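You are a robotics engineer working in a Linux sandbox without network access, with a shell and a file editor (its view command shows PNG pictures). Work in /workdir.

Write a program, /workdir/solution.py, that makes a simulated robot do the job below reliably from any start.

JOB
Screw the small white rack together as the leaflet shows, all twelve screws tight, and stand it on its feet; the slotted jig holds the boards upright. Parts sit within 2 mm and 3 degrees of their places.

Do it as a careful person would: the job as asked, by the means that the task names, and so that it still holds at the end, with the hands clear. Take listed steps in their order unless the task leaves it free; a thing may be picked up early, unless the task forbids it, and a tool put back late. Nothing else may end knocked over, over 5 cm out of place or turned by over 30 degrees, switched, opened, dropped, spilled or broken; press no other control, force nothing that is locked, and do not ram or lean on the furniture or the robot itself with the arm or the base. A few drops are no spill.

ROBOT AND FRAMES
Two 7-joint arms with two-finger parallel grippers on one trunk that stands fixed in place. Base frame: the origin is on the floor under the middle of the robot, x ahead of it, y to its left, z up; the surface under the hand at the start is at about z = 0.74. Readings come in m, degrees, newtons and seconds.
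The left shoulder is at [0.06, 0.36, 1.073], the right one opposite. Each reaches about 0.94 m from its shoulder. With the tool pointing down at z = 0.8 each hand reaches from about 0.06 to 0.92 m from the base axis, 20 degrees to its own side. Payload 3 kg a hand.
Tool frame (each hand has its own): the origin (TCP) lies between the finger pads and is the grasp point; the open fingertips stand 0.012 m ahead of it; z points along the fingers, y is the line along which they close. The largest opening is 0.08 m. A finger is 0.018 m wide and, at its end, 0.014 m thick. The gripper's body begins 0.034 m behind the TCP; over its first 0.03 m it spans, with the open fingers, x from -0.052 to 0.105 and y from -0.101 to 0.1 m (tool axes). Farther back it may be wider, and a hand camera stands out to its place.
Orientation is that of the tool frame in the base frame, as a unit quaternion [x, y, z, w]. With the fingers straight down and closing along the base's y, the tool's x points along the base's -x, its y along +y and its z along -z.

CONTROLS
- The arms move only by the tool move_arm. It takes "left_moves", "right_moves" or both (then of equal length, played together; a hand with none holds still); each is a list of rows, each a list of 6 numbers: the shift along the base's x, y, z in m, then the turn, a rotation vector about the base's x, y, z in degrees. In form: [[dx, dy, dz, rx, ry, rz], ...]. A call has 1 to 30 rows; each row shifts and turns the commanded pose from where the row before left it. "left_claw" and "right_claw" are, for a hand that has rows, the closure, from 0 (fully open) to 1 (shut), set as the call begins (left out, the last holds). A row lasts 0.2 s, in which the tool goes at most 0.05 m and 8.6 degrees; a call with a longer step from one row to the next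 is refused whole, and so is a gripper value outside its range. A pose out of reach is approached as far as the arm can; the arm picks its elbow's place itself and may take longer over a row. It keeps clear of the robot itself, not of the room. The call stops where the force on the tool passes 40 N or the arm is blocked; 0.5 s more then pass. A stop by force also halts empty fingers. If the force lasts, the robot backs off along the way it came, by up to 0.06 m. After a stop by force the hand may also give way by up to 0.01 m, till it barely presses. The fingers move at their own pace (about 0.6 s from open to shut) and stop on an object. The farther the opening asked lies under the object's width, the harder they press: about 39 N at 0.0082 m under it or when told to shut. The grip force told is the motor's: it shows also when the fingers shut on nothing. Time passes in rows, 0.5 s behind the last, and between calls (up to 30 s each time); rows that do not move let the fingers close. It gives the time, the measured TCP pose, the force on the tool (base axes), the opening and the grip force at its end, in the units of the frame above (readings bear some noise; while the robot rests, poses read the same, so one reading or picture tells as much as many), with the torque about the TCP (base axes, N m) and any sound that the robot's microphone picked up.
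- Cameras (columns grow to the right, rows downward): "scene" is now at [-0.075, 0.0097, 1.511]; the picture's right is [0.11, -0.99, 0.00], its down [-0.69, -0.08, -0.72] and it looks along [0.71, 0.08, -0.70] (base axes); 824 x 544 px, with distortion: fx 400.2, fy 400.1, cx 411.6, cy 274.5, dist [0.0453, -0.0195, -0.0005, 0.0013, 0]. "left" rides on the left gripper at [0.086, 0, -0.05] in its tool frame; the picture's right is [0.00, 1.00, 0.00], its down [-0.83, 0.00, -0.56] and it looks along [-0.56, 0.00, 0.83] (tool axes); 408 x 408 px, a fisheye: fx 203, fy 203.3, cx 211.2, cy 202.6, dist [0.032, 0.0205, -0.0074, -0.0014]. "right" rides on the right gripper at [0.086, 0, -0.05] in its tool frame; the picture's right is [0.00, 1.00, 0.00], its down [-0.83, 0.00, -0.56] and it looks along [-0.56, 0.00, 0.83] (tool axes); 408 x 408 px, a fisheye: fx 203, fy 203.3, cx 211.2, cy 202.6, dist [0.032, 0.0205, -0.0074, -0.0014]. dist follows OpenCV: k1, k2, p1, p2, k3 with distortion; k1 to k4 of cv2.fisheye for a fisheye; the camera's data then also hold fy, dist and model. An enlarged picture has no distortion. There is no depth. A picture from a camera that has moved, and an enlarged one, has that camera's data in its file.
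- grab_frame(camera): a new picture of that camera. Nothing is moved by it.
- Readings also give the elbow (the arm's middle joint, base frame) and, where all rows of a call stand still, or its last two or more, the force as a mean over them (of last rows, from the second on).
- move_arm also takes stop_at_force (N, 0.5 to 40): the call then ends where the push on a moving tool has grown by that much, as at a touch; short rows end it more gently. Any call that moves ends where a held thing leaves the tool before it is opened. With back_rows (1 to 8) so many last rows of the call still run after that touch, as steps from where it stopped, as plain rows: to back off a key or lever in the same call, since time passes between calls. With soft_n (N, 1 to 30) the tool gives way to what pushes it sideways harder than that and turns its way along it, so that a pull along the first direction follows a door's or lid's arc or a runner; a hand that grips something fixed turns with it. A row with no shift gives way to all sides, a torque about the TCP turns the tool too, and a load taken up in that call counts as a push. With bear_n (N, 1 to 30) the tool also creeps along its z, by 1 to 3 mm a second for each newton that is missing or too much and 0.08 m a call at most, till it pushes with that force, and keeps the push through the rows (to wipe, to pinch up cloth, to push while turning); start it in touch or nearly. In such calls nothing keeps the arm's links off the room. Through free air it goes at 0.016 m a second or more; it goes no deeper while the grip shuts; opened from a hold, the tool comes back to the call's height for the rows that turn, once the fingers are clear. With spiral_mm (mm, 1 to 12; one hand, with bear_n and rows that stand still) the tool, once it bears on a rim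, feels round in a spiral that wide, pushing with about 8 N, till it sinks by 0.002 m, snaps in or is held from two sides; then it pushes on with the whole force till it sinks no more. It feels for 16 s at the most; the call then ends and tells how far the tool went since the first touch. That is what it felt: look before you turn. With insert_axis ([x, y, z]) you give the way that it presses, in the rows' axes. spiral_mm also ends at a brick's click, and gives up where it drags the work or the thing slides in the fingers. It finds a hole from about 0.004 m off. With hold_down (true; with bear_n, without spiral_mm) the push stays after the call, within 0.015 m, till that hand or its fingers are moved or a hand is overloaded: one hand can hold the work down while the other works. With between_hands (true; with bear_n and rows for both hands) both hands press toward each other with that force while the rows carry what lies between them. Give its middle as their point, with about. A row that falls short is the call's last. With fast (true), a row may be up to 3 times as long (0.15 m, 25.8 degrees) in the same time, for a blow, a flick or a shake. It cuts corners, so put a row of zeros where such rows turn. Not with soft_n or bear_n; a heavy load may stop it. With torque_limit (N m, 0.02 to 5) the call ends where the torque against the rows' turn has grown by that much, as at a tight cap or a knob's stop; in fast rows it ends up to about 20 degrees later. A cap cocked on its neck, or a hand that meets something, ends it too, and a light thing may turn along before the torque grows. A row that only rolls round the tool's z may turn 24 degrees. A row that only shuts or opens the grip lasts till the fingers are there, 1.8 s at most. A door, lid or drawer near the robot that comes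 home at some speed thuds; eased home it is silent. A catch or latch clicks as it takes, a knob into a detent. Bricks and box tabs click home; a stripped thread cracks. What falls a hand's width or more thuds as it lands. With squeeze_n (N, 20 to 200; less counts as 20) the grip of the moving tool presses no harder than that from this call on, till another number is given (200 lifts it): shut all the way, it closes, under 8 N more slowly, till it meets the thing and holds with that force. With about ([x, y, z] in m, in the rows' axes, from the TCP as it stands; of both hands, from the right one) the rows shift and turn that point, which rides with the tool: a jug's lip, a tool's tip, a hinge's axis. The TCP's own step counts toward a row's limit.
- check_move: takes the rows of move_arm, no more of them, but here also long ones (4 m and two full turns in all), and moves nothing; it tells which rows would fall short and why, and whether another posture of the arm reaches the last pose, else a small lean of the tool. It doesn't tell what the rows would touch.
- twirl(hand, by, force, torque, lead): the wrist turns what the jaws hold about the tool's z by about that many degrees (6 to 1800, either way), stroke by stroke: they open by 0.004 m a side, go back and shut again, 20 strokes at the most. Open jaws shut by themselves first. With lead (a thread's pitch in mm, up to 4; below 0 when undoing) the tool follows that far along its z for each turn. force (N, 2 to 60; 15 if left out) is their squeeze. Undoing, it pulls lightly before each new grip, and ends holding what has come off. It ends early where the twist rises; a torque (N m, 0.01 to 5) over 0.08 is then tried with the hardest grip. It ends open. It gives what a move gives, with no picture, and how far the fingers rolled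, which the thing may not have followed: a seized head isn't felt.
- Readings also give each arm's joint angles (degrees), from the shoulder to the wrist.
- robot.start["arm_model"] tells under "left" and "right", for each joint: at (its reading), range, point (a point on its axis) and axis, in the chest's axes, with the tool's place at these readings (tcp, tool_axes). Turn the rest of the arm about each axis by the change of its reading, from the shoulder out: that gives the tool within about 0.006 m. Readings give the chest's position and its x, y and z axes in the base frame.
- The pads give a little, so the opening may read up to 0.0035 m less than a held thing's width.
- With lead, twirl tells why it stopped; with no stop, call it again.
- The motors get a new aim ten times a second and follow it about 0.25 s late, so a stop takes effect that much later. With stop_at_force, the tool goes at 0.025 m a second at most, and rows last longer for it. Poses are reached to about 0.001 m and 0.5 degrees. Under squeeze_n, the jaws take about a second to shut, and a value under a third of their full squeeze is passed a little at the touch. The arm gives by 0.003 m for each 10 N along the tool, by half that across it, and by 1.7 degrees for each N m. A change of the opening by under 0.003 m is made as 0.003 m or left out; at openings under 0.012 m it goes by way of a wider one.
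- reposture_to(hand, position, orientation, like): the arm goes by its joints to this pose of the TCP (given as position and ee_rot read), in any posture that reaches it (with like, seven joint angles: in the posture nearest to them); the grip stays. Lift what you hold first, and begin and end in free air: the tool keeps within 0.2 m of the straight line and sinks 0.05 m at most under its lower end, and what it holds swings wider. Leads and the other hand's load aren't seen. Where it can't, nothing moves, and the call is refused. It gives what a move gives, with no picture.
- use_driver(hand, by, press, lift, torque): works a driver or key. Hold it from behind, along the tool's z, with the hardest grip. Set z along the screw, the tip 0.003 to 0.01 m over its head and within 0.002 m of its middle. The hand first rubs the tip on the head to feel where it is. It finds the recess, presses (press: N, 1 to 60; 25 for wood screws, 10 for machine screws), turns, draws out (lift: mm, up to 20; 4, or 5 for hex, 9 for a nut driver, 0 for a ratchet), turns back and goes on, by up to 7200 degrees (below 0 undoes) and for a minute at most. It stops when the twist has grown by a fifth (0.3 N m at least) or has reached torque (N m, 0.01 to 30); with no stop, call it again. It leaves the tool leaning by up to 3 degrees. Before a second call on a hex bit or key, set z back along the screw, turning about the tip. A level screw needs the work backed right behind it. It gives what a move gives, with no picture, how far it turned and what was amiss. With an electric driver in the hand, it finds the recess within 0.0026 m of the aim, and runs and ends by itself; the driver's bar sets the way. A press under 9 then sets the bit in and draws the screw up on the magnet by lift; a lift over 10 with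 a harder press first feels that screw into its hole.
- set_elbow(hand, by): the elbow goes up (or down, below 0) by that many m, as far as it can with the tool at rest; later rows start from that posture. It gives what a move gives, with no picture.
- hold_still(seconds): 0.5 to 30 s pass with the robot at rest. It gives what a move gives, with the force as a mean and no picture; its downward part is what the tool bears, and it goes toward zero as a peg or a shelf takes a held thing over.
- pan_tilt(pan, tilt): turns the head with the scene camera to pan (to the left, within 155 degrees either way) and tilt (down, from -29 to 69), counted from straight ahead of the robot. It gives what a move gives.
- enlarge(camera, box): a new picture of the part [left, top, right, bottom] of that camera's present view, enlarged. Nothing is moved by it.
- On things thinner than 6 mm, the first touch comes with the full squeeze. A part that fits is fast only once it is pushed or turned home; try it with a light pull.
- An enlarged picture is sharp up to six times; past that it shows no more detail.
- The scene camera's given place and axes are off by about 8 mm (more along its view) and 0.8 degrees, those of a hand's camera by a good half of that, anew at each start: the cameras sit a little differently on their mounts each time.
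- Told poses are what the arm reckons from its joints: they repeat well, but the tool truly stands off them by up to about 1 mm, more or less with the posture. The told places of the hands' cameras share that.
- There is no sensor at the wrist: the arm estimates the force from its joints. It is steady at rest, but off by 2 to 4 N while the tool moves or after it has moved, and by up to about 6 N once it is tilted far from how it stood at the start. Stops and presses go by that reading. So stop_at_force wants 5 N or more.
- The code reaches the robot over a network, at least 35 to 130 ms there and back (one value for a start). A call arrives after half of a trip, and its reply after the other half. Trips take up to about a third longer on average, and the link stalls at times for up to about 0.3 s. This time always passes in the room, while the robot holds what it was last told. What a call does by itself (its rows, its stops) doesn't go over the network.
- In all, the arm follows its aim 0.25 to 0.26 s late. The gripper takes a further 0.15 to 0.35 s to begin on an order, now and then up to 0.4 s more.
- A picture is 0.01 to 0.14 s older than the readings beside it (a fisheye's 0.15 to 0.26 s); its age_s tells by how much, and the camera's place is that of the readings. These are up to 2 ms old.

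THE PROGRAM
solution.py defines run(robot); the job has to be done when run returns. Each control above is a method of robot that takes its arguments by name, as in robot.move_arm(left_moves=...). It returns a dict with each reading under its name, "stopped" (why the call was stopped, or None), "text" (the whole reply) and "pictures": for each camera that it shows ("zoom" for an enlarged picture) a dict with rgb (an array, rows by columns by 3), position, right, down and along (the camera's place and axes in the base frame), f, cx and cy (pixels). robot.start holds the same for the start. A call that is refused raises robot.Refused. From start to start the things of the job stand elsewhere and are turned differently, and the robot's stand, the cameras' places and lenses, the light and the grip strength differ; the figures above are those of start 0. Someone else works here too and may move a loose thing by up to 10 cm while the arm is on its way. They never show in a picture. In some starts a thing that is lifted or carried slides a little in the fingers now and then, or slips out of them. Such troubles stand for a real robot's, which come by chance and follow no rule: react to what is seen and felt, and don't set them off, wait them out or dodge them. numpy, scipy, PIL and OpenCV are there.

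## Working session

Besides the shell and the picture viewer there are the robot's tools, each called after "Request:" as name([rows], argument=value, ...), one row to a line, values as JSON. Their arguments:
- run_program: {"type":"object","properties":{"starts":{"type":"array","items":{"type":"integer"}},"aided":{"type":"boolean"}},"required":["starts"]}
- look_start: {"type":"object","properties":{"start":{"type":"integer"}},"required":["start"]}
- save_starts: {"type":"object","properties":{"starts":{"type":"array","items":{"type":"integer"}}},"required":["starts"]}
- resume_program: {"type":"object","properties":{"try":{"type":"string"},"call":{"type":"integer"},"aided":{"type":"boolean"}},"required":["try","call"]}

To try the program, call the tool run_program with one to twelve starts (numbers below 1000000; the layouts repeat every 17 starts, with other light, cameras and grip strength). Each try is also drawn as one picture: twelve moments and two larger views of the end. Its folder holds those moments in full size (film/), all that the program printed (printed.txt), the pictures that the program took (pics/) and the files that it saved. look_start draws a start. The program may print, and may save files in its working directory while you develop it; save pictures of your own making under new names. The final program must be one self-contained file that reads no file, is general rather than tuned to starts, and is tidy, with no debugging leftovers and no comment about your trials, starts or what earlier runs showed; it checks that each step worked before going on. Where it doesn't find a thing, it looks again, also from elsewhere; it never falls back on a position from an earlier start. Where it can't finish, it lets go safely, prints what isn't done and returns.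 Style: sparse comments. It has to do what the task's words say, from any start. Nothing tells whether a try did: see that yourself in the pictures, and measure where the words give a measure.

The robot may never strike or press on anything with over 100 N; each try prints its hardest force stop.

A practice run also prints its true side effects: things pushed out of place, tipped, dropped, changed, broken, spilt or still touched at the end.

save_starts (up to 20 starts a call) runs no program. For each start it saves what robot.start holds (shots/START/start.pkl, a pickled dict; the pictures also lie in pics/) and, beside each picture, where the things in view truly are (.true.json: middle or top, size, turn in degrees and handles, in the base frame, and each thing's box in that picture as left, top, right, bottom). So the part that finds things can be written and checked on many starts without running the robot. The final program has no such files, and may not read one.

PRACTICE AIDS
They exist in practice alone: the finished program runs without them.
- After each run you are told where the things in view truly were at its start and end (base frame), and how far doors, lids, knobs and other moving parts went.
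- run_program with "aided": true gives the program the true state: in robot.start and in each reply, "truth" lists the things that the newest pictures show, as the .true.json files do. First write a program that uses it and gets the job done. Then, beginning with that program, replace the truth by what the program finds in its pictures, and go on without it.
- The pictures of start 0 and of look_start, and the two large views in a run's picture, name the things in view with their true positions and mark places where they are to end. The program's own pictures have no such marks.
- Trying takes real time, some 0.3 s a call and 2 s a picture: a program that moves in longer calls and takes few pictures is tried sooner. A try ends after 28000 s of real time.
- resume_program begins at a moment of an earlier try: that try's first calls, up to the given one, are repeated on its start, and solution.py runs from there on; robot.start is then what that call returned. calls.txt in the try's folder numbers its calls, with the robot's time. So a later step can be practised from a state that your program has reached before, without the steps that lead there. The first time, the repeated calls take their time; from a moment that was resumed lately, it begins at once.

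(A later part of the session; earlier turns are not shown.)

```bash
cd /workdir && ls . src dev runs && wc -l src/*.py && cat src/a_geometry.py src/b_arm.py
```

```text
.:
dev
pics
runs
shots
solution.py
src
start0

dev:
bench0.py
e.sh
kin0.py
lib0.py
mont.py
more0.py
off.py
rec.py
view0.py
x.sh

runs:
002_start0
003_start0
004_start0
005_start0
006_start16
006_start3
006_start6
006_start7
007_start0
007_start15
008_start0
009_start0
010_start0
011_start0
012_start17
012_start18
012_start19
012_start20
012_start21
012_start22
012_start23
012_start24
012_start25
013_start18

src:
a_geometry.py
b_arm.py
c_view.py
d_shapes.py
e_find.py
f_bench.py
  176 src/a_geometry.py
  172 src/b_arm.py
   56 src/c_view.py
   97 src/d_shapes.py
  184 src/e_find.py
  162 src/f_bench.py
  847 total
"""Assemble the desk rack: boards into the jig, frames on top, twelve screws, then stand it up."""
import itertools

import cv2
import numpy as np
from scipy.optimize import least_squares
from scipy.spatial.transform import Rotation

X, Y, Z = np.eye(3)


class Trouble(Exception):
    """A step did not work out."""


class Bump(Trouble):
    """A move was stopped or fell short."""


class Lost(Trouble):
    """The held thing left the fingers."""


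# ---------------------------------------------------------------- geometry

def unit(v):
    v = np.asarray(v, float)
    return v / np.linalg.norm(v, axis=-1, keepdims=True)


def wrap(degrees, period=360):
    return (degrees + period / 2) % period - period / 2


def spin(degrees):
    return Rotation.from_rotvec(np.asarray(degrees, float), degrees=True).as_matrix()


def spin_of(matrix):
    return Rotation.from_matrix(matrix).as_rotvec(degrees=True)


def spin_between(a, b):
    axis = np.cross(unit(a), unit(b))
    sine = np.linalg.norm(axis)
    return spin(axis / max(sine, 1e-12) * np.degrees(np.arctan2(sine, unit(a) @ unit(b))))


def heading(v):
    return np.degrees(np.arctan2(v[1], v[0]))


def level(yaw):
    return np.array([np.cos(np.radians(yaw)), np.sin(np.radians(yaw)), 0.0])


def attitude(yaw=0, tilt=0, roll=0):
    """Fingers down, pitched toward the heading; with roll 0 the camera is on the near side."""
    return spin(Z * yaw) @ spin(-Y * tilt) @ np.diag([-1.0, 1, -1]) @ spin(Z * roll)


class Pose:
    def __init__(self, p=(0, 0, 0), R=None):
        self.p = np.array(p, float)
        self.R = np.eye(3) if R is None else np.array(R, float)

    @staticmethod
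    def flat(x, y, z, yaw):
        return Pose((x, y, z), spin(Z * yaw))

    @staticmethod
    def holding(local, place, R):
        """The pose with axes R that has its point `local` at `place`."""
        return Pose(np.asarray(place) - R @ np.asarray(local), R)

    def __call__(self, points):
        return self.p + np.asarray(points, float) @ self.R.T

    def __matmul__(self, other):
        return Pose(self(other.p), self.R @ other.R)

    def __add__(self, shift):
        return Pose(self.p + shift, self.R)

    @property
    def yaw(self):
        return heading(self.R[:, 0])

    def local(self, points):
        return (np.asarray(points, float) - self.p) @ self.R

    def inverse(self):
        return Pose(-self.p @ self.R, self.R.T)

    def at_height(self, z):
        return Pose((self.p[0], self.p[1], z), self.R)

    def turned(self, R, about=None):
        about = self.p if about is None else about
        return Pose(about + R @ (self.p - about), R @ self.R)

    def nudged(self, six):
        """Shifted (m) and turned (degrees) in its own axes."""
        return self @ Pose(six[:3], spin(six[3:]))

    def apart(self, other):
        return np.linalg.norm(other.p - self.p), np.linalg.norm(spin_of(other.R @ self.R.T))

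    def toward(self, other, step, turn, about=(0, 0, 0)):
        """Poses on the way to another; the own point `about` goes straight."""
        start, end, twist = self(about), other(about), spin_of(other.R @ self.R.T)
        angle = np.linalg.norm(twist)
        way = np.linalg.norm(end - start) + np.radians(angle) * np.linalg.norm(about)
        count = max(1, int(np.ceil(max(way / step, angle / turn))))
        return [Pose.holding(about, start + (end - start) * k, spin(twist * k) @ self.R)
                for k in np.arange(1, count + 1) / count]


class Boxes:
    """Oriented boxes: middles, axes and half sizes."""

    def __init__(self, *spans):
        spans = np.array(spans, float).reshape(-1, 3, 2)
        self.c, self.h = spans.mean(2), np.ptp(spans, axis=2) / 2
        self.R = np.tile(np.eye(3), (len(spans), 1, 1))

    @staticmethod
    def of(c, R, h):
        boxes = Boxes()
        boxes.c, boxes.R, boxes.h = c, R, h
        return boxes

    def __add__(self, other):
        return Boxes.of(*(np.concatenate([getattr(self, k), getattr(other, k)]) for k in 'cRh'))

    def at(self, pose):
        return Boxes.of(pose(self.c), pose.R @ self.R, self.h)

    def gap(self, other):
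        """A lower bound of the distance to the other boxes, by separating axes."""
        if not len(self.c) or not len(other.c):
            return 1.0
        C = np.einsum('aki,bkj->abij', self.R, other.R)
        t = np.einsum('aki,abk->abi', self.R, other.c[None] - self.c[:, None])
        A, ha, hb = abs(C), self.h[:, None], other.h[None]
        gaps = np.maximum((abs(t) - ha - (A * hb[:, :, None]).sum(3)).max(2),
                          (abs((C * t[..., None]).sum(2)) - hb - (A * ha[..., None]).sum(2)).max(2))
        a, b = np.nonzero(gaps < 0.03)
        if len(a):
            C, A, t, ha, hb = C[a, b], A[a, b], t[a, b, :, None], self.h[a, :, None], other.h[b, None]
            i, j = [1, 2, 0], [2, 0, 1]
            cross = (abs(t[:, j] * C[:, i] - t[:, i] * C[:, j]) - ha[:, i] * A[:, j] - ha[:, j] * A[:, i]
                     - hb[..., i] * A[..., j] - hb[..., j] * A[..., i])
            sine = np.sqrt(np.maximum(1 - C * C, 0))
            cross = np.where(sine > 0.02, cross / np.maximum(sine, 0.02), -1)
            gaps[a, b] = np.maximum(gaps[a, b], cross.max((1, 2)))
        return gaps.min()

    def edges(self):
        """Each edge as its two ends and the outward normals of its two faces."""
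        found = []
        for c, R, h in zip(self.c, self.R, self.h):
            for axis, s, t in itertools.product(range(3), (-1, 1), (-1, 1)):
                i, j = (axis + 1) % 3, (axis + 2) % 3
                middle = c + s * h[i] * R[:, i] + t * h[j] * R[:, j]
                found.append([middle - h[axis] * R[:, axis], middle + h[axis] * R[:, axis], s * R[:, i], t * R[:, j]])
        return np.array(found)

    def hide(self, eye, points):
        """Which of the points lie behind a box, seen from the eye."""
        start = np.einsum('bki,bk->bi', self.R, eye - self.c)[None]
        way = np.einsum('bki,nk->nbi', self.R, points - eye)
        way = np.where(abs(way) < 1e-9, 1e-9, way)
        near, far = (-self.h + 3e-4 - start) / way, (self.h - 3e-4 - start) / way
        enter, leave = np.minimum(near, far).max(2), np.maximum(near, far).min(2)
        return ((enter < leave) & (enter < 1) & (leave > 0)).any(1)


# ---------------------------------------------------------------- the arms

JOINT_RANGE = np.array([[-164, 164], [-99, 99], [-164, 164], [38, 174], [-164, 164], [-33, 179], [-209, 119.0]])
UPPER_ARM, FOREARM, WRIST = np.array([[0.0825, 0, 0.316], [-0.0825, 0, 0.384], [-0.088, 0, 0.207]])
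FINGERTIP = 0.012
OPEN = 0.08
CAMERA = Pose((0.0863, 0, -0.0506), spin(-Y * 34.24) @ spin(Z * 90))
HAND = Boxes([(-0.023, 0.023), (-0.104, 0.104), (-0.07, -0.034)],
             [(-0.031, 0.031), (-0.104, 0.104), (-0.125, -0.07)],
             [(-0.053, -0.02), (-0.018, 0.018), (-0.084, -0.044)],
             [(0.02, 0.085), (-0.009, 0.009), (-0.1, -0.068)],
             [(-0.046, 0.046), (-0.046, 0.046), (-0.3, -0.11)],
             [(-0.075, 0.075), (-0.1, 0.1), (-0.16, -0.11)]
             ) + Boxes([(-0.0135, 0.0135), (-0.0135, 0.0135), (-0.026, 0.0)]).at(CAMERA)


def fingers(width):
    spans = [[(-0.009, 0.009), (0, 0.0148), (-0.006, FINGERTIP)],
             [(-0.01, 0.01), (0, 0.02), (-0.016, -0.006)],
             [(-0.0105, 0.0105), (0, 0.026), (-0.034, -0.016)]]
    one = Boxes(*spans).at(Pose(Y * width / 2))
    return one + one.at(Pose(R=spin(Z * 180)))


def turn_z(angle):
    c, s, zero = np.cos(angle), np.sin(angle), np.zeros_like(angle)
    return np.stack([c, -s, zero, s, c, zero, zero, zero, zero + 1], -1).reshape(np.shape(angle) + (3, 3))


def turn_y(angle):
    c, s, zero = np.cos(angle), np.sin(angle), np.zeros_like(angle)
    return np.stack([c, zero, s, zero, zero + 1, zero, -s, zero, c], -1).reshape(np.shape(angle) + (3, 3))


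class Linkage:
    """Kinematics of one arm; sign is +1 for the right one."""

    def __init__(self, sign):
        self.sign = sign
        self.shoulder = np.array([0.06, -0.36 * sign, 1.073])

    def frames(self, joints):
        q, s = np.radians(joints), self.sign
        upper = turn_z(s * q[0]) @ turn_y(q[1]) @ turn_z(s * q[2])
        fore = upper @ turn_y(q[3])
        last = fore @ turn_z(s * q[4]) @ turn_y(q[5])
        elbow = self.shoulder + upper @ UPPER_ARM
        wrist = elbow + fore @ FOREARM
        return (Pose(wrist, fore), Pose(wrist, fore @ turn_z(s * q[4])), Pose(wrist, last),
                Pose(wrist + last @ WRIST, last @ turn_z(s * q[6])))

    def boxes(self, joints):
        fore, tube, last, _ = self.frames(joints)
        side = sorted(self.sign * np.array([-0.06, 0.125]))
        return (Boxes([(-0.06, 0.15), (-0.08, 0.08), (-0.45, -0.22)]).at(fore)
                + Boxes([(-0.058, 0.058), side, (-0.24, 0.055)]).at(tube)
                + Boxes([(-0.09, 0.05), (-0.05, 0.05), (-0.05, 0.055)]).at(last))

    def postures(self, pose, margin=4):
        """All joint sets that reach the pose, one for each step of the last joint."""
        s, q7 = self.sign, np.radians(np.arange(-208, 119, 1.0))
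        last = pose.R @ turn_z(-s * q7)
        back = np.einsum('nij,ni->nj', last, self.shoulder - pose.p + last @ WRIST)
        a, b = np.linalg.norm(UPPER_ARM), np.linalg.norm(FOREARM)
        cosine = ((back * back).sum(1) - a * a - b * b) / (2 * a * b)
        q4 = np.arccos(np.clip(cosine, -1, 1)) + np.arcsin(UPPER_ARM[0] / a) - np.arcsin(FOREARM[0] / b)
        seen = -FOREARM - turn_y(-q4) @ UPPER_ARM
        share = seen[:, 2] / np.hypot(back[:, 0], back[:, 2])
        good = (abs(cosine) < 1) & (abs(share) < 1)
        q7, last, back, q4, seen, share = (v[good] for v in (q7, last, back, q4, seen, share))
        found = []
        for branch in (1, -1):
            q6 = np.arctan2(-back[:, 0], back[:, 2]) + branch * np.arccos(share)
            u = np.einsum('nij,nj->ni', turn_y(q6), back)
            q5 = np.arctan2(seen[:, 1], seen[:, 0]) - np.arctan2(u[:, 1], u[:, 0])
            upper = last @ turn_y(-q6) @ turn_z(-q5) @ turn_y(-q4)
            for e in (1, -1):
                found.append(np.c_[s * np.arctan2(e * upper[:, 1, 2], e * upper[:, 0, 2]),
                                   e * np.arccos(np.clip(upper[:, 2, 2], -1, 1)),
                                   s * np.arctan2(e * upper[:, 2, 1], -e * upper[:, 2, 0]), q4, s * q5, q6, q7])
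        joints = np.degrees(np.vstack(found))
        joints[:, :6] = wrap(joints[:, :6])
        return joints[((joints > JOINT_RANGE[:, 0] + margin) & (joints < JOINT_RANGE[:, 1] - margin)).all(1)]

    def easy(self, pose, margin=4):
        """The posture with the elbow up and the wrist unflipped, or None."""
        joints = self.postures(pose, margin)
        joints = joints[(abs(joints[:, 4]) < 75) & (abs(joints[:, 2]) < 50) & (abs(joints[:, 0]) < 75)]
        return joints[(joints[:, 2] ** 2 + 0.1 * joints[:, 4] ** 2).argmin()] if len(joints) else None


class Arm:
    def __init__(self, bench, side):
        self.bench, self.side = bench, side
        self.links = Linkage(1 if side == 'right' else -1)
        self.mount = CAMERA
        self.load = Boxes()
        self.offset = np.zeros(3)
        self.aim = self.told

    def reading(self, name):
        return self.bench.state[f'{self.side}_{name}']

    @property
    def told(self):
        return Pose(self.offset + self.reading('position'), Rotation.from_quat(self.reading('ee_rot')).as_matrix())

    @property
    def joints(self):
        return np.array(self.reading('joint angles'))

    @property
    def width(self):
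        return self.reading('grip_width')

    @property
    def force(self):
        return np.array(self.reading('ft_force'))

    def hand(self, pose, width=None):
        return (HAND + fingers(self.width if width is None else width) + self.load).at(pose)

    def body(self):
        return self.hand(self.told) + self.links.boxes(self.joints)

    def move(self, *poses, width=None, step=0.045, turn=8.0, rest=0, about=(0, 0, 0), feel=False, **options):
        """Go through the poses. With `feel`, a stop is told instead of raised."""
        path = [self.aim]
        for pose in poses:
            path += path[-1].toward(pose, step, turn, about)
        rows = [[*map(float, b.p - a.p), *map(float, spin_of(b.R @ a.R.T))] for a, b in zip(path, path[1:])]
        rows += [[0.0] * 6] * max(rest, 0 if rows else 1)
        if width is not None:
            options[f'{self.side}_claw'] = float(np.clip(1 - width / OPEN, 0, 1))
        for first in range(0, len(rows), 30):
            stopped = self.bench.call('move_arm', **{f'{self.side}_moves': rows[first:first + 30]}, **options)['stopped']
            if stopped:
                self.aim = self.told
                if feel:
                    return stopped
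                raise Bump(stopped)
        self.aim = path[-1]
        distance, angle = self.aim.apart(self.told)
        if not feel and (distance > 0.012 or angle > 5):
            self.aim = self.told
            raise Bump(f'the {self.side} arm fell short by {distance * 1000:.0f} mm, {angle:.0f} degrees')
        return None

    def reposture(self, pose, joints):
        reply = self.bench.call('reposture_to', hand=self.side, position=(pose.p - self.offset).tolist(),
                                orientation=Rotation.from_matrix(pose.R).as_quat().tolist(), like=joints.tolist())
        self.aim = self.told
        if reply['stopped']:
            raise Bump(reply['stopped'])

    def look(self, points, pad=8):
        """An enlarged picture of the hand camera that takes in the points."""
        lens = self.bench.lens[self.side]
        local = (self.told @ self.mount).local(np.reshape(points, (-1, 3)))
        radius = np.hypot(local[:, 0], local[:, 1]) + 1e-9
        angle = np.minimum(np.arctan2(radius, local[:, 2]), 1.2)
        angle *= 1 + sum(k * angle ** (2 * n + 2) for n, k in enumerate(lens['dist']))
        pixels = np.array([lens['cx'], lens['cy']]) + lens['f'] * local[:, :2] * (angle / radius)[:, None]
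        view = View(self.bench.enlarge(self.side, pixels, pad), self.mount)
        self.offset += view.tool.p - self.told.p
        return view

    def exact(self):
        """The tool's pose by the camera's data, which are steadier than the readings."""
        return self.look(self.told(Z * FINGERTIP)).tool
```

```bash
cd /workdir && cat src/c_view.py src/d_shapes.py src/e_find.py
```

```text
# ---------------------------------------------------------------- pictures

class View:
    """An undistorted picture with its camera's pose."""

    def __init__(self, picture, mount=None):
        self.rgb = np.asarray(picture['rgb'])
        self.f, self.c = picture['f'], np.array([picture['cx'], picture['cy']])
        axes = np.c_[picture['right'], picture['down'], picture['along']]
        self.pose = Pose(picture['position'], Rotation.from_matrix(axes).as_matrix())
        self.tool = self.pose @ CAMERA.inverse()
        if mount is not None:
            self.pose = self.tool @ mount
        self.log = np.log(self.rgb.astype(np.float32) + 12)

    def project(self, points):
        local = self.pose.local(points)
        return self.c + self.f * local[..., :2] / np.maximum(local[..., 2:], 1e-4)

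    def rays(self, pixels):
        flat = (np.asarray(pixels, float) - self.c) / self.f
        return unit(np.concatenate([flat, np.ones_like(flat[..., :1])], -1) @ self.pose.R.T)

    def hit(self, pixels, point, normal=Z):
        """Where the pixels' rays meet a plane."""
        rays = self.rays(pixels)
        return self.pose.p + rays * (((point - self.pose.p) @ normal) / (rays @ normal))[..., None]

    def sees(self, points, border=2):
        pixels = self.project(points)
        return ((pixels > border) & (pixels < np.array(self.rgb.shape[1::-1]) - 1 - border)).all(-1)

    def scale(self, point):
        """Pixels to the metre at a point."""
        return self.f / self.pose.local(point)[..., 2]

    def sample(self, pixels, image=None):
        pixels = np.asarray(pixels, np.float32)
        return cv2.remap(self.log if image is None else image, pixels[..., 0], pixels[..., 1], cv2.INTER_LINEAR,
                         borderMode=cv2.BORDER_REPLICATE)

    def plan(self, points):
        """The picture (log of RGB) at a grid of points, smoothed to suit the grid."""
        rows, columns = points.shape[:2]
        pitch = np.linalg.norm(points[0, 1] - points[0, 0]) * abs(self.scale(points[rows // 2, columns // 2]))
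        image = cv2.GaussianBlur(self.log, (0, 0), min(0.4 * pitch, 5)) if pitch > 1.3 else None
        return self.sample(self.project(points), image)


def grid(pose, half, pitch):
    """Points on the pose's xy plane; rows run along its y, columns along its x."""
    nx, ny = (int(round(h / pitch)) for h in np.broadcast_to(half, 2))
    y, x = np.mgrid[-ny:ny + 1, -nx:nx + 1] * pitch
    return pose(np.dstack([x, y, np.zeros_like(x)]))


# ---------------------------------------------------------------- the things

THICK = 0.014
BOARD_LENGTH, BOARD_WIDTH = 0.17, 0.095
PITCH = 0.1
JIG_HEIGHT = 0.04
PLATE, BLOCK, STAND = 0.008, 0.028, 0.07
DRIVER_HOLE = np.array([0.093, 0.045, PLATE])
HAND_DRIVER = Boxes([(0.075, 0.112), (-0.063, -0.027), (STAND, 0.2)])
SCREW_LENGTH, HEAD_RADIUS, SHANK_RADIUS = 0.03, 0.00385, 0.00175


def loop(corners, z=0.0, closed=True):
    """Edges on an upward face, in the form of Boxes.edges."""
    corners = [np.array([*c, z]) for c in corners]
    return np.array([[a, b, Z, Z] for a, b in zip(corners, corners[1:] + corners[:closed])])


def line(a, b):
    return loop([a, b], closed=False)


def rectangle(x, y, z=0.0):
    return loop([(x[0], y[0]), (x[1], y[0]), (x[1], y[1]), (x[0], y[1])], z)


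class Shape:
    """solid: for clearance; outline and stripes (light or dark): to search by; edges and holes: to measure by."""

    def __init__(self, name, solid, outline, edges, stripes=None, holes=(), radius=0.0):
        self.name, self.solid, self.outline, self.edges = name, solid, outline, edges
        self.holes, self.radius = np.reshape(holes, (-1, 3)), radius
        self.cues = [('edge', outline[:, :2])] + [(kind, lines[:, :2]) for kind, lines in (stripes or {}).items()]
        if len(holes):
            self.cues.append(('spot', np.stack([self.holes, self.holes + X * 1e-3], 1)))


def frame_shape(name, hand):
    """Origin on the outer face over the middle rung, x toward the top; the round corner is at y of sign `hand`."""
    def rail(inset):
        side, top, radius = 0.0625 - inset, 0.175 - inset, 0.05 - inset
        arc = [(0.125 + radius * np.sin(a), hand * (0.0125 + radius * np.cos(a))) for a in np.linspace(0, np.pi / 2, 7)]
        return loop([(-0.132, hand * side), *arc, (top, -hand * side), (-0.132, -hand * side)], closed=False)

    rungs = [line((u + side, -0.0485), (u + side, 0.0485)) for u in (-PITCH, 0, PITCH) for side in (-0.008, 0.008)]
    outline = np.vstack([rail(0), rail(THICK), *rungs])
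    holes = [(u, v, 0) for u in (-PITCH, 0, PITCH) for v in (-0.028, 0.028)]
    depth = (-THICK, 0)
    solid = Boxes([(-0.135, 0.175), (0.0485, 0.0625), depth], [(-0.135, 0.175), (-0.0625, -0.0485), depth],
                  [(0.135, 0.175), (-0.0625, 0.0625), depth],
                  *([(u - 0.008, u + 0.008), (-0.0485, 0.0485), depth] for u in (-PITCH, 0, PITCH)))
    return Shape(name, solid, outline, outline, {'light': rail(THICK / 2)}, holes, 0.0042)


def board_shape(name, places):
    """Boards on their long edge, origin in the middle of the upper edge."""
    length = (-BOARD_LENGTH / 2, BOARD_LENGTH / 2)
    across = [(y - THICK / 2, y + THICK / 2) for y in places]
    solid = Boxes(*([length, y, (-BOARD_WIDTH, 0)] for y in across))
    tops = np.vstack([line((length[0], y), (length[1], y)) for y in places])
    return Shape(name, solid, np.vstack([rectangle(length, y) for y in across]), solid.edges(), {'light': tops})


def jig_shape():
    """Origin in the middle of the top, slots along x."""
    solid = Boxes([(-0.06, 0.06), (-0.135, 0.135), (-JIG_HEIGHT, 0)])
    slots = np.vstack([rectangle((-0.049, 0.049), (y - 0.0085, y + 0.0085)) for y in (-PITCH, 0, PITCH)])
    shade = np.vstack([line((-0.045, y), (0.045, y)) for y in (-PITCH, 0, PITCH)])
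    return Shape('jig', solid, np.vstack([rectangle((-0.06, 0.06), (-0.135, 0.135)), slots]),
                 np.vstack([solid.edges(), slots]), {'dark': shade})


def holder_shape():
    """Origin on the table under the middle, x toward the drivers."""
    block, stand = [(-0.1375, -0.0025), (-0.09, 0.09)], [(0.061, 0.125), (-0.08, 0.08)]
    solid = Boxes([(-0.145, 0.145), (-0.09, 0.09), (0, PLATE)], [*block, (PLATE, BLOCK)], [*stand, (PLATE, STAND)])
    holes = [(-0.07 + 0.045 * i, 0.045 * j, BLOCK) for i in (-1, 0, 1) for j in (-1.5, -0.5, 0.5, 1.5)]
    around = np.array([-0.005, 0.005])
    return Shape('holder', solid, np.vstack([rectangle(*block, BLOCK), rectangle(*stand, STAND)]), solid.edges(),
                 {'orange': rectangle(DRIVER_HOLE[0] + around, DRIVER_HOLE[1] + around, 0.17)}, holes, 0.00225)


def driver_shape():
    """The electric driver, origin at the tip of its bit, z toward the handle."""
    body = Boxes([(-0.021, 0.021), (-0.021, 0.021), (0.112, 0.22)])
    solid = body + Boxes([(-0.028, 0.028), (-0.018, 0.018), (0.084, 0.112)], [(-0.006, 0.006), (-0.006, 0.006), (0, 0.084)])
    return Shape('driver', solid, rectangle((-0.021, 0.021), (-0.021, 0.021), 0.22), body.edges(),
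                 {'orange': rectangle((-0.012, 0.012), (-0.012, 0.012), 0.22)})


FRAMES = frame_shape('first frame', -1), frame_shape('second frame', 1)
BOARD, BOARDS = board_shape('board', [0]), board_shape('boards', [-0.05, 0, 0.05])
JIG, HOLDER, DRIVER = jig_shape(), holder_shape(), driver_shape()
LADDER = Shape('frame', Boxes(), FRAMES[0].outline[abs(FRAMES[0].outline[:, :2, 0]).max(1) < 0.135], None,
               {'light': np.vstack([line((-0.13, v), (0.13, v)) for v in (-0.0555, 0.0555)])}, FRAMES[0].holes)


# ---------------------------------------------------------------- finding and measuring

def cue_map(kind, views, points):
    """How clearly each point of a plane shows an edge (as a doubled angle), a stripe, a spot or orange."""
    pitch = np.linalg.norm(points[0, 1] - points[0, 0])
    total, count = np.zeros(points.shape[:2] + (2,), np.float32), np.zeros(points.shape[:2], np.float32)
    for view in views:
        plan, seen = view.plan(points), view.sees(points, 6)
        if kind == 'edge':
            plan = cv2.GaussianBlur(plan, (0, 0), 0.7)
            gx, gy = (cv2.Sobel(plan, cv2.CV_32F, *order, scale=1 / 8) for order in ((1, 0), (0, 1)))
            xx, yy, xy = (gx * gx).sum(2), (gy * gy).sum(2), (gx * gy).sum(2)
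            total += np.dstack([xx - yy, 2 * xy]) * (seen / (xx + yy + 0.07 ** 2))[..., None]
        elif kind == 'orange':
            total[..., 0] += np.clip((plan[..., 0] - plan[..., 1] - 0.45) / 0.15, 0, 1) * seen
        else:
            window = np.ones((2 * int((0.007 if kind == 'spot' else 0.017) / pitch) + 1,) * 2, np.uint8)
            if kind == 'light':
                relief = cv2.morphologyEx(plan[..., 2], cv2.MORPH_TOPHAT, window)
            else:
                relief = cv2.morphologyEx(plan.mean(2), cv2.MORPH_BLACKHAT, window)
            total[..., 0] += np.minimum(relief / 0.4, 1) * seen
        count += seen
    return total / np.maximum(count, 1)[..., None]


def stencil(kind, lines, side):
    """The pattern that lines (in pixels from the middle) leave on a cue map, less its surroundings."""
    image = np.zeros((2 * side + 1, 2 * side + 1, 2), np.float32)
    for a, b in lines:
        length = np.linalg.norm(b - a)
        x, y = np.round(np.linspace(a, b, 1 + int(2 * length))[:, :2] + side).astype(int).T
        value = -level(2 * heading(b - a)) if kind == 'edge' else X
        np.add.at(image, (y, x), value[:2] * length / len(x))
    blur = {'edge': 3.5, 'spot': 3.5, 'orange': 30}.get(kind, 7)
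    return cv2.GaussianBlur(image, (0, 0), 0.8) - 0.8 * cv2.GaussianBlur(image, (0, 0), blur)


def search(shape, views, centre, half, yaws, pitch=0.002, count=1):
    """The best flat poses, with their scores, of a shape whose origin is near `centre`, at that height."""
    side = int(np.linalg.norm(shape.outline[:, :2, :2], axis=2).max() / pitch) + 12
    layers = []
    for kind, lines in shape.cues:
        weight = pitch / np.linalg.norm(lines[:, 1] - lines[:, 0], axis=1).sum() / len(shape.cues)
        for z in np.unique(lines[:, 0, 2]):
            points = grid(Pose(centre + Z * z), np.add(half, side * pitch), pitch)
            layers.append((kind, lines[lines[:, 0, 2] == z] / pitch, cue_map(kind, views, points) * weight))
    best = turns = None
    for yaw in yaws:
        score = sum(cv2.matchTemplate(np.float32(cues), stencil(kind, lines @ spin(Z * yaw).T, side), cv2.TM_CCORR)
                    for kind, lines, cues in layers)
        if best is None:
            best, turns = score, np.full(score.shape, float(yaw))
        turns[score > best] = yaw
        best = np.maximum(best, score)
    found = []
    for _ in range(count):
        row, column = np.unravel_index(best.argmax(), best.shape)
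        x, y = centre[:2] + (np.array([column, row]) - (np.array(best.shape[::-1]) - 1) / 2) * pitch
        found.append((Pose.flat(x, y, centre[2], turns[row, column]), float(best[row, column])))
        cv2.circle(best, (int(column), int(row)), int(0.06 / pitch), -1, -1)
    return found


def locate(shape, views, centre, half, yaw=0, turn=90, count=3):
    """A coarse search, then a fine one at the likeliest places; gives poses and scores, the best first."""
    rough = search(shape, views, centre, half, yaw + np.arange(-turn, turn + 1, 4.0), 0.004, count)
    fine = [search(shape, views, pose.p, (0.01, 0.01), pose.yaw + np.array([-3, -1, 1, 3]))[0] for pose, _ in rough]
    return sorted(fine, key=lambda found: -found[1])


def identify_frame(views, pose):
    """Which frame has its holes at the pose, and its pose the right way round."""
    def likeness(choice):
        rail = choice[0].cues[1][1]
        points = np.linspace(rail[:, 0], rail[:, 1], 200).reshape(-1, 3)
        points = choice[1](points[points[:, 0] > 0.14])
        tones = [view.sample(view.project(points[view.sees(points)])[None])[0, :, 2]
                 for view in views if view.sees(points).any()]
        return np.mean(np.concatenate(tones)) if tones else 0.0

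    return max(itertools.product(FRAMES, (pose, pose.turned(spin(Z * 180)))), key=likeness)


def edge_marks(view, shape, pose, reach, cover=Boxes(), spacing=0.004):
    """Points of the shape's visible edges, with the edge found beside each in the picture."""
    eye = pose.local(view.pose.p)
    points, ways = [], []
    for a, b, *normals in shape.edges:
        if max(unit(eye - (a + b) / 2) @ normal for normal in normals) > 0.03:
            count = max(1, int(np.linalg.norm(b - a) / spacing))
            points.append(a + (b - a) * (np.arange(count)[:, None] + 0.5) / count)
            ways.append(np.tile(unit(b - a), (count, 1)))
    points, ways = np.vstack(points), np.vstack(ways)
    keep = view.sees(pose(points), 5) & ~(shape.solid.at(pose) + cover).hide(view.pose.p, pose(points))
    if not keep.any():
        return None
    points, ways = points[keep], ways[keep]
    pixels, scale = view.project(pose(points)), view.scale(pose(points))
    along = unit(view.project(pose(points + ways * 1e-3)) - pixels)
    across = along[:, ::-1] * [-1, 1]
    span = np.maximum(reach * scale, 2.5)
    offsets = np.linspace(-1.25, 1.25, 41) * span[:, None]
    line = pixels[:, None] + offsets[..., None] * across[:, None]
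    half = np.maximum(span / 16, 0.8)[:, None, None] * across[:, None]
    slope = np.linalg.norm(sum(view.sample(line + side + half) - view.sample(line + side - half)
                               for side in (along[:, None] * k for k in (-2, -1, 0, 1, 2))) / 5, axis=2)
    peak = 1 + (slope * np.exp(-0.7 * (offsets / span[:, None]) ** 2))[:, 1:-1].argmax(1)
    rows = np.arange(len(peak))
    left, top, right = (slope[rows, peak + k] for k in (-1, 0, 1))
    shift = offsets[rows, peak] + span / 16 * np.clip((right - left) / (4 * top - 2 * left - 2 * right + 1e-9), -1, 1)
    weight = np.clip(top / 0.2, 0, 1) * (top > 0.05)
    return points, pixels + shift[:, None] * across, across / scale[:, None], weight


def find_hole(view, pose, radius, reach):
    """The pixel of the middle of a dark disc near the origin of a pose, on its xy plane, or None."""
    pitch = radius / 8
    points = grid(pose, reach + 2 * radius, pitch)
    if not view.sees(pose(np.array([[1, 0, 0], [-1, 0, 0], [0, 1, 0], [0, -1, 0]]) * radius * 1.3)).all():
        return None
    plan = view.plan(points).mean(2)
    y, x = np.mgrid[-14:15, -14:15]
    distance = np.hypot(x, y)
    inner, outer = distance < 7.5, (distance > 9) & (distance < 13)
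    match = cv2.matchTemplate(plan, np.float32(outer / outer.sum() - inner / inner.sum()), cv2.TM_CCORR)
    _, contrast, _, place = cv2.minMaxLoc(match)
    if contrast < 0.3:
        return None
    middle = np.array(place) + 14.0
    light = np.exp(plan)
    angles = np.linspace(0, 2 * np.pi, 40, endpoint=False)
    spokes, radii = np.c_[np.cos(angles), np.sin(angles)], np.linspace(4, 12, 33)
    for _ in range(2):
        profile = view.sample(middle + spokes[:, None] * radii[:, None], light)
        slope = np.maximum(np.diff(profile, axis=1), 0) ** 2 + 1e-9
        rim = slope @ (radii[1:] + radii[:-1]) / 2 / slope.sum(1)
        circle = least_squares(lambda v: spokes @ v[:2] + v[2] - rim, [0, 0, 8], loss='cauchy', f_scale=0.3)
        middle = middle + circle.x[:2]
    if abs(circle.x[2] - 8) > 2 or np.median(abs(circle.fun)) > 0.6:
        return None
    return view.project(pose([*((middle - (np.array(plan.shape) - 1) / 2) * pitch), 0]))


def hole_marks(view, shape, pose, reach, cover=Boxes()):
    """Like edge_marks, two marks for each hole that shows."""
    marks = []
    for hole in shape.holes[~cover.hide(view.pose.p, pose(shape.holes))]:
        pixel = find_hole(view, pose @ Pose(hole), shape.radius, reach)
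        if pixel is not None:
            marks += [(hole, pixel, axis / view.scale(pose(hole)), 1.0) for axis in np.eye(2)]
    return tuple(map(np.array, zip(*marks))) if marks else None


def misfit(view, marks, pose):
    points, pixels, across, _ = marks
    return ((view.project(pose(points)) - pixels) * across).sum(1)


FLAT, LEVEL, FREE = (0, 1, 5), (0, 1, 2, 5), range(6)


def refine(shape, views, pose, free=FLAT, reaches=(0.006, 0.003, 0.0015, 0.001), marker=edge_marks, cover=Boxes()):
    """Fit the pose to the pictures; gives it with the share of marks that agree, and their number."""
    share, agreed = 0.0, 0
    for reach in reaches:
        seen = [(view, marks) for view in views if (marks := marker(view, shape, pose, reach, cover))]
        if not seen:
            return pose, 0.0, 0
        weight = np.concatenate([marks[3] for _, marks in seen])
        units = np.diag([1e-3] * 3 + [0.5] * 3)[list(free)]

        def errors(change):
            moved = pose.nudged(change @ units)
            return np.r_[np.concatenate([misfit(view, marks, moved) for view, marks in seen]) * weight / reach,
                         change * 2e-5 / reach]

        fit = least_squares(errors, np.zeros(len(units)), loss='cauchy', f_scale=0.25, max_nfev=12)
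        pose = pose.nudged(fit.x @ units)
        good = (weight > 0) & (abs(fit.fun[:len(weight)]) < 0.5 * weight)
        share, agreed = good.mean(), int(good.sum())
    return pose, share, agreed
```

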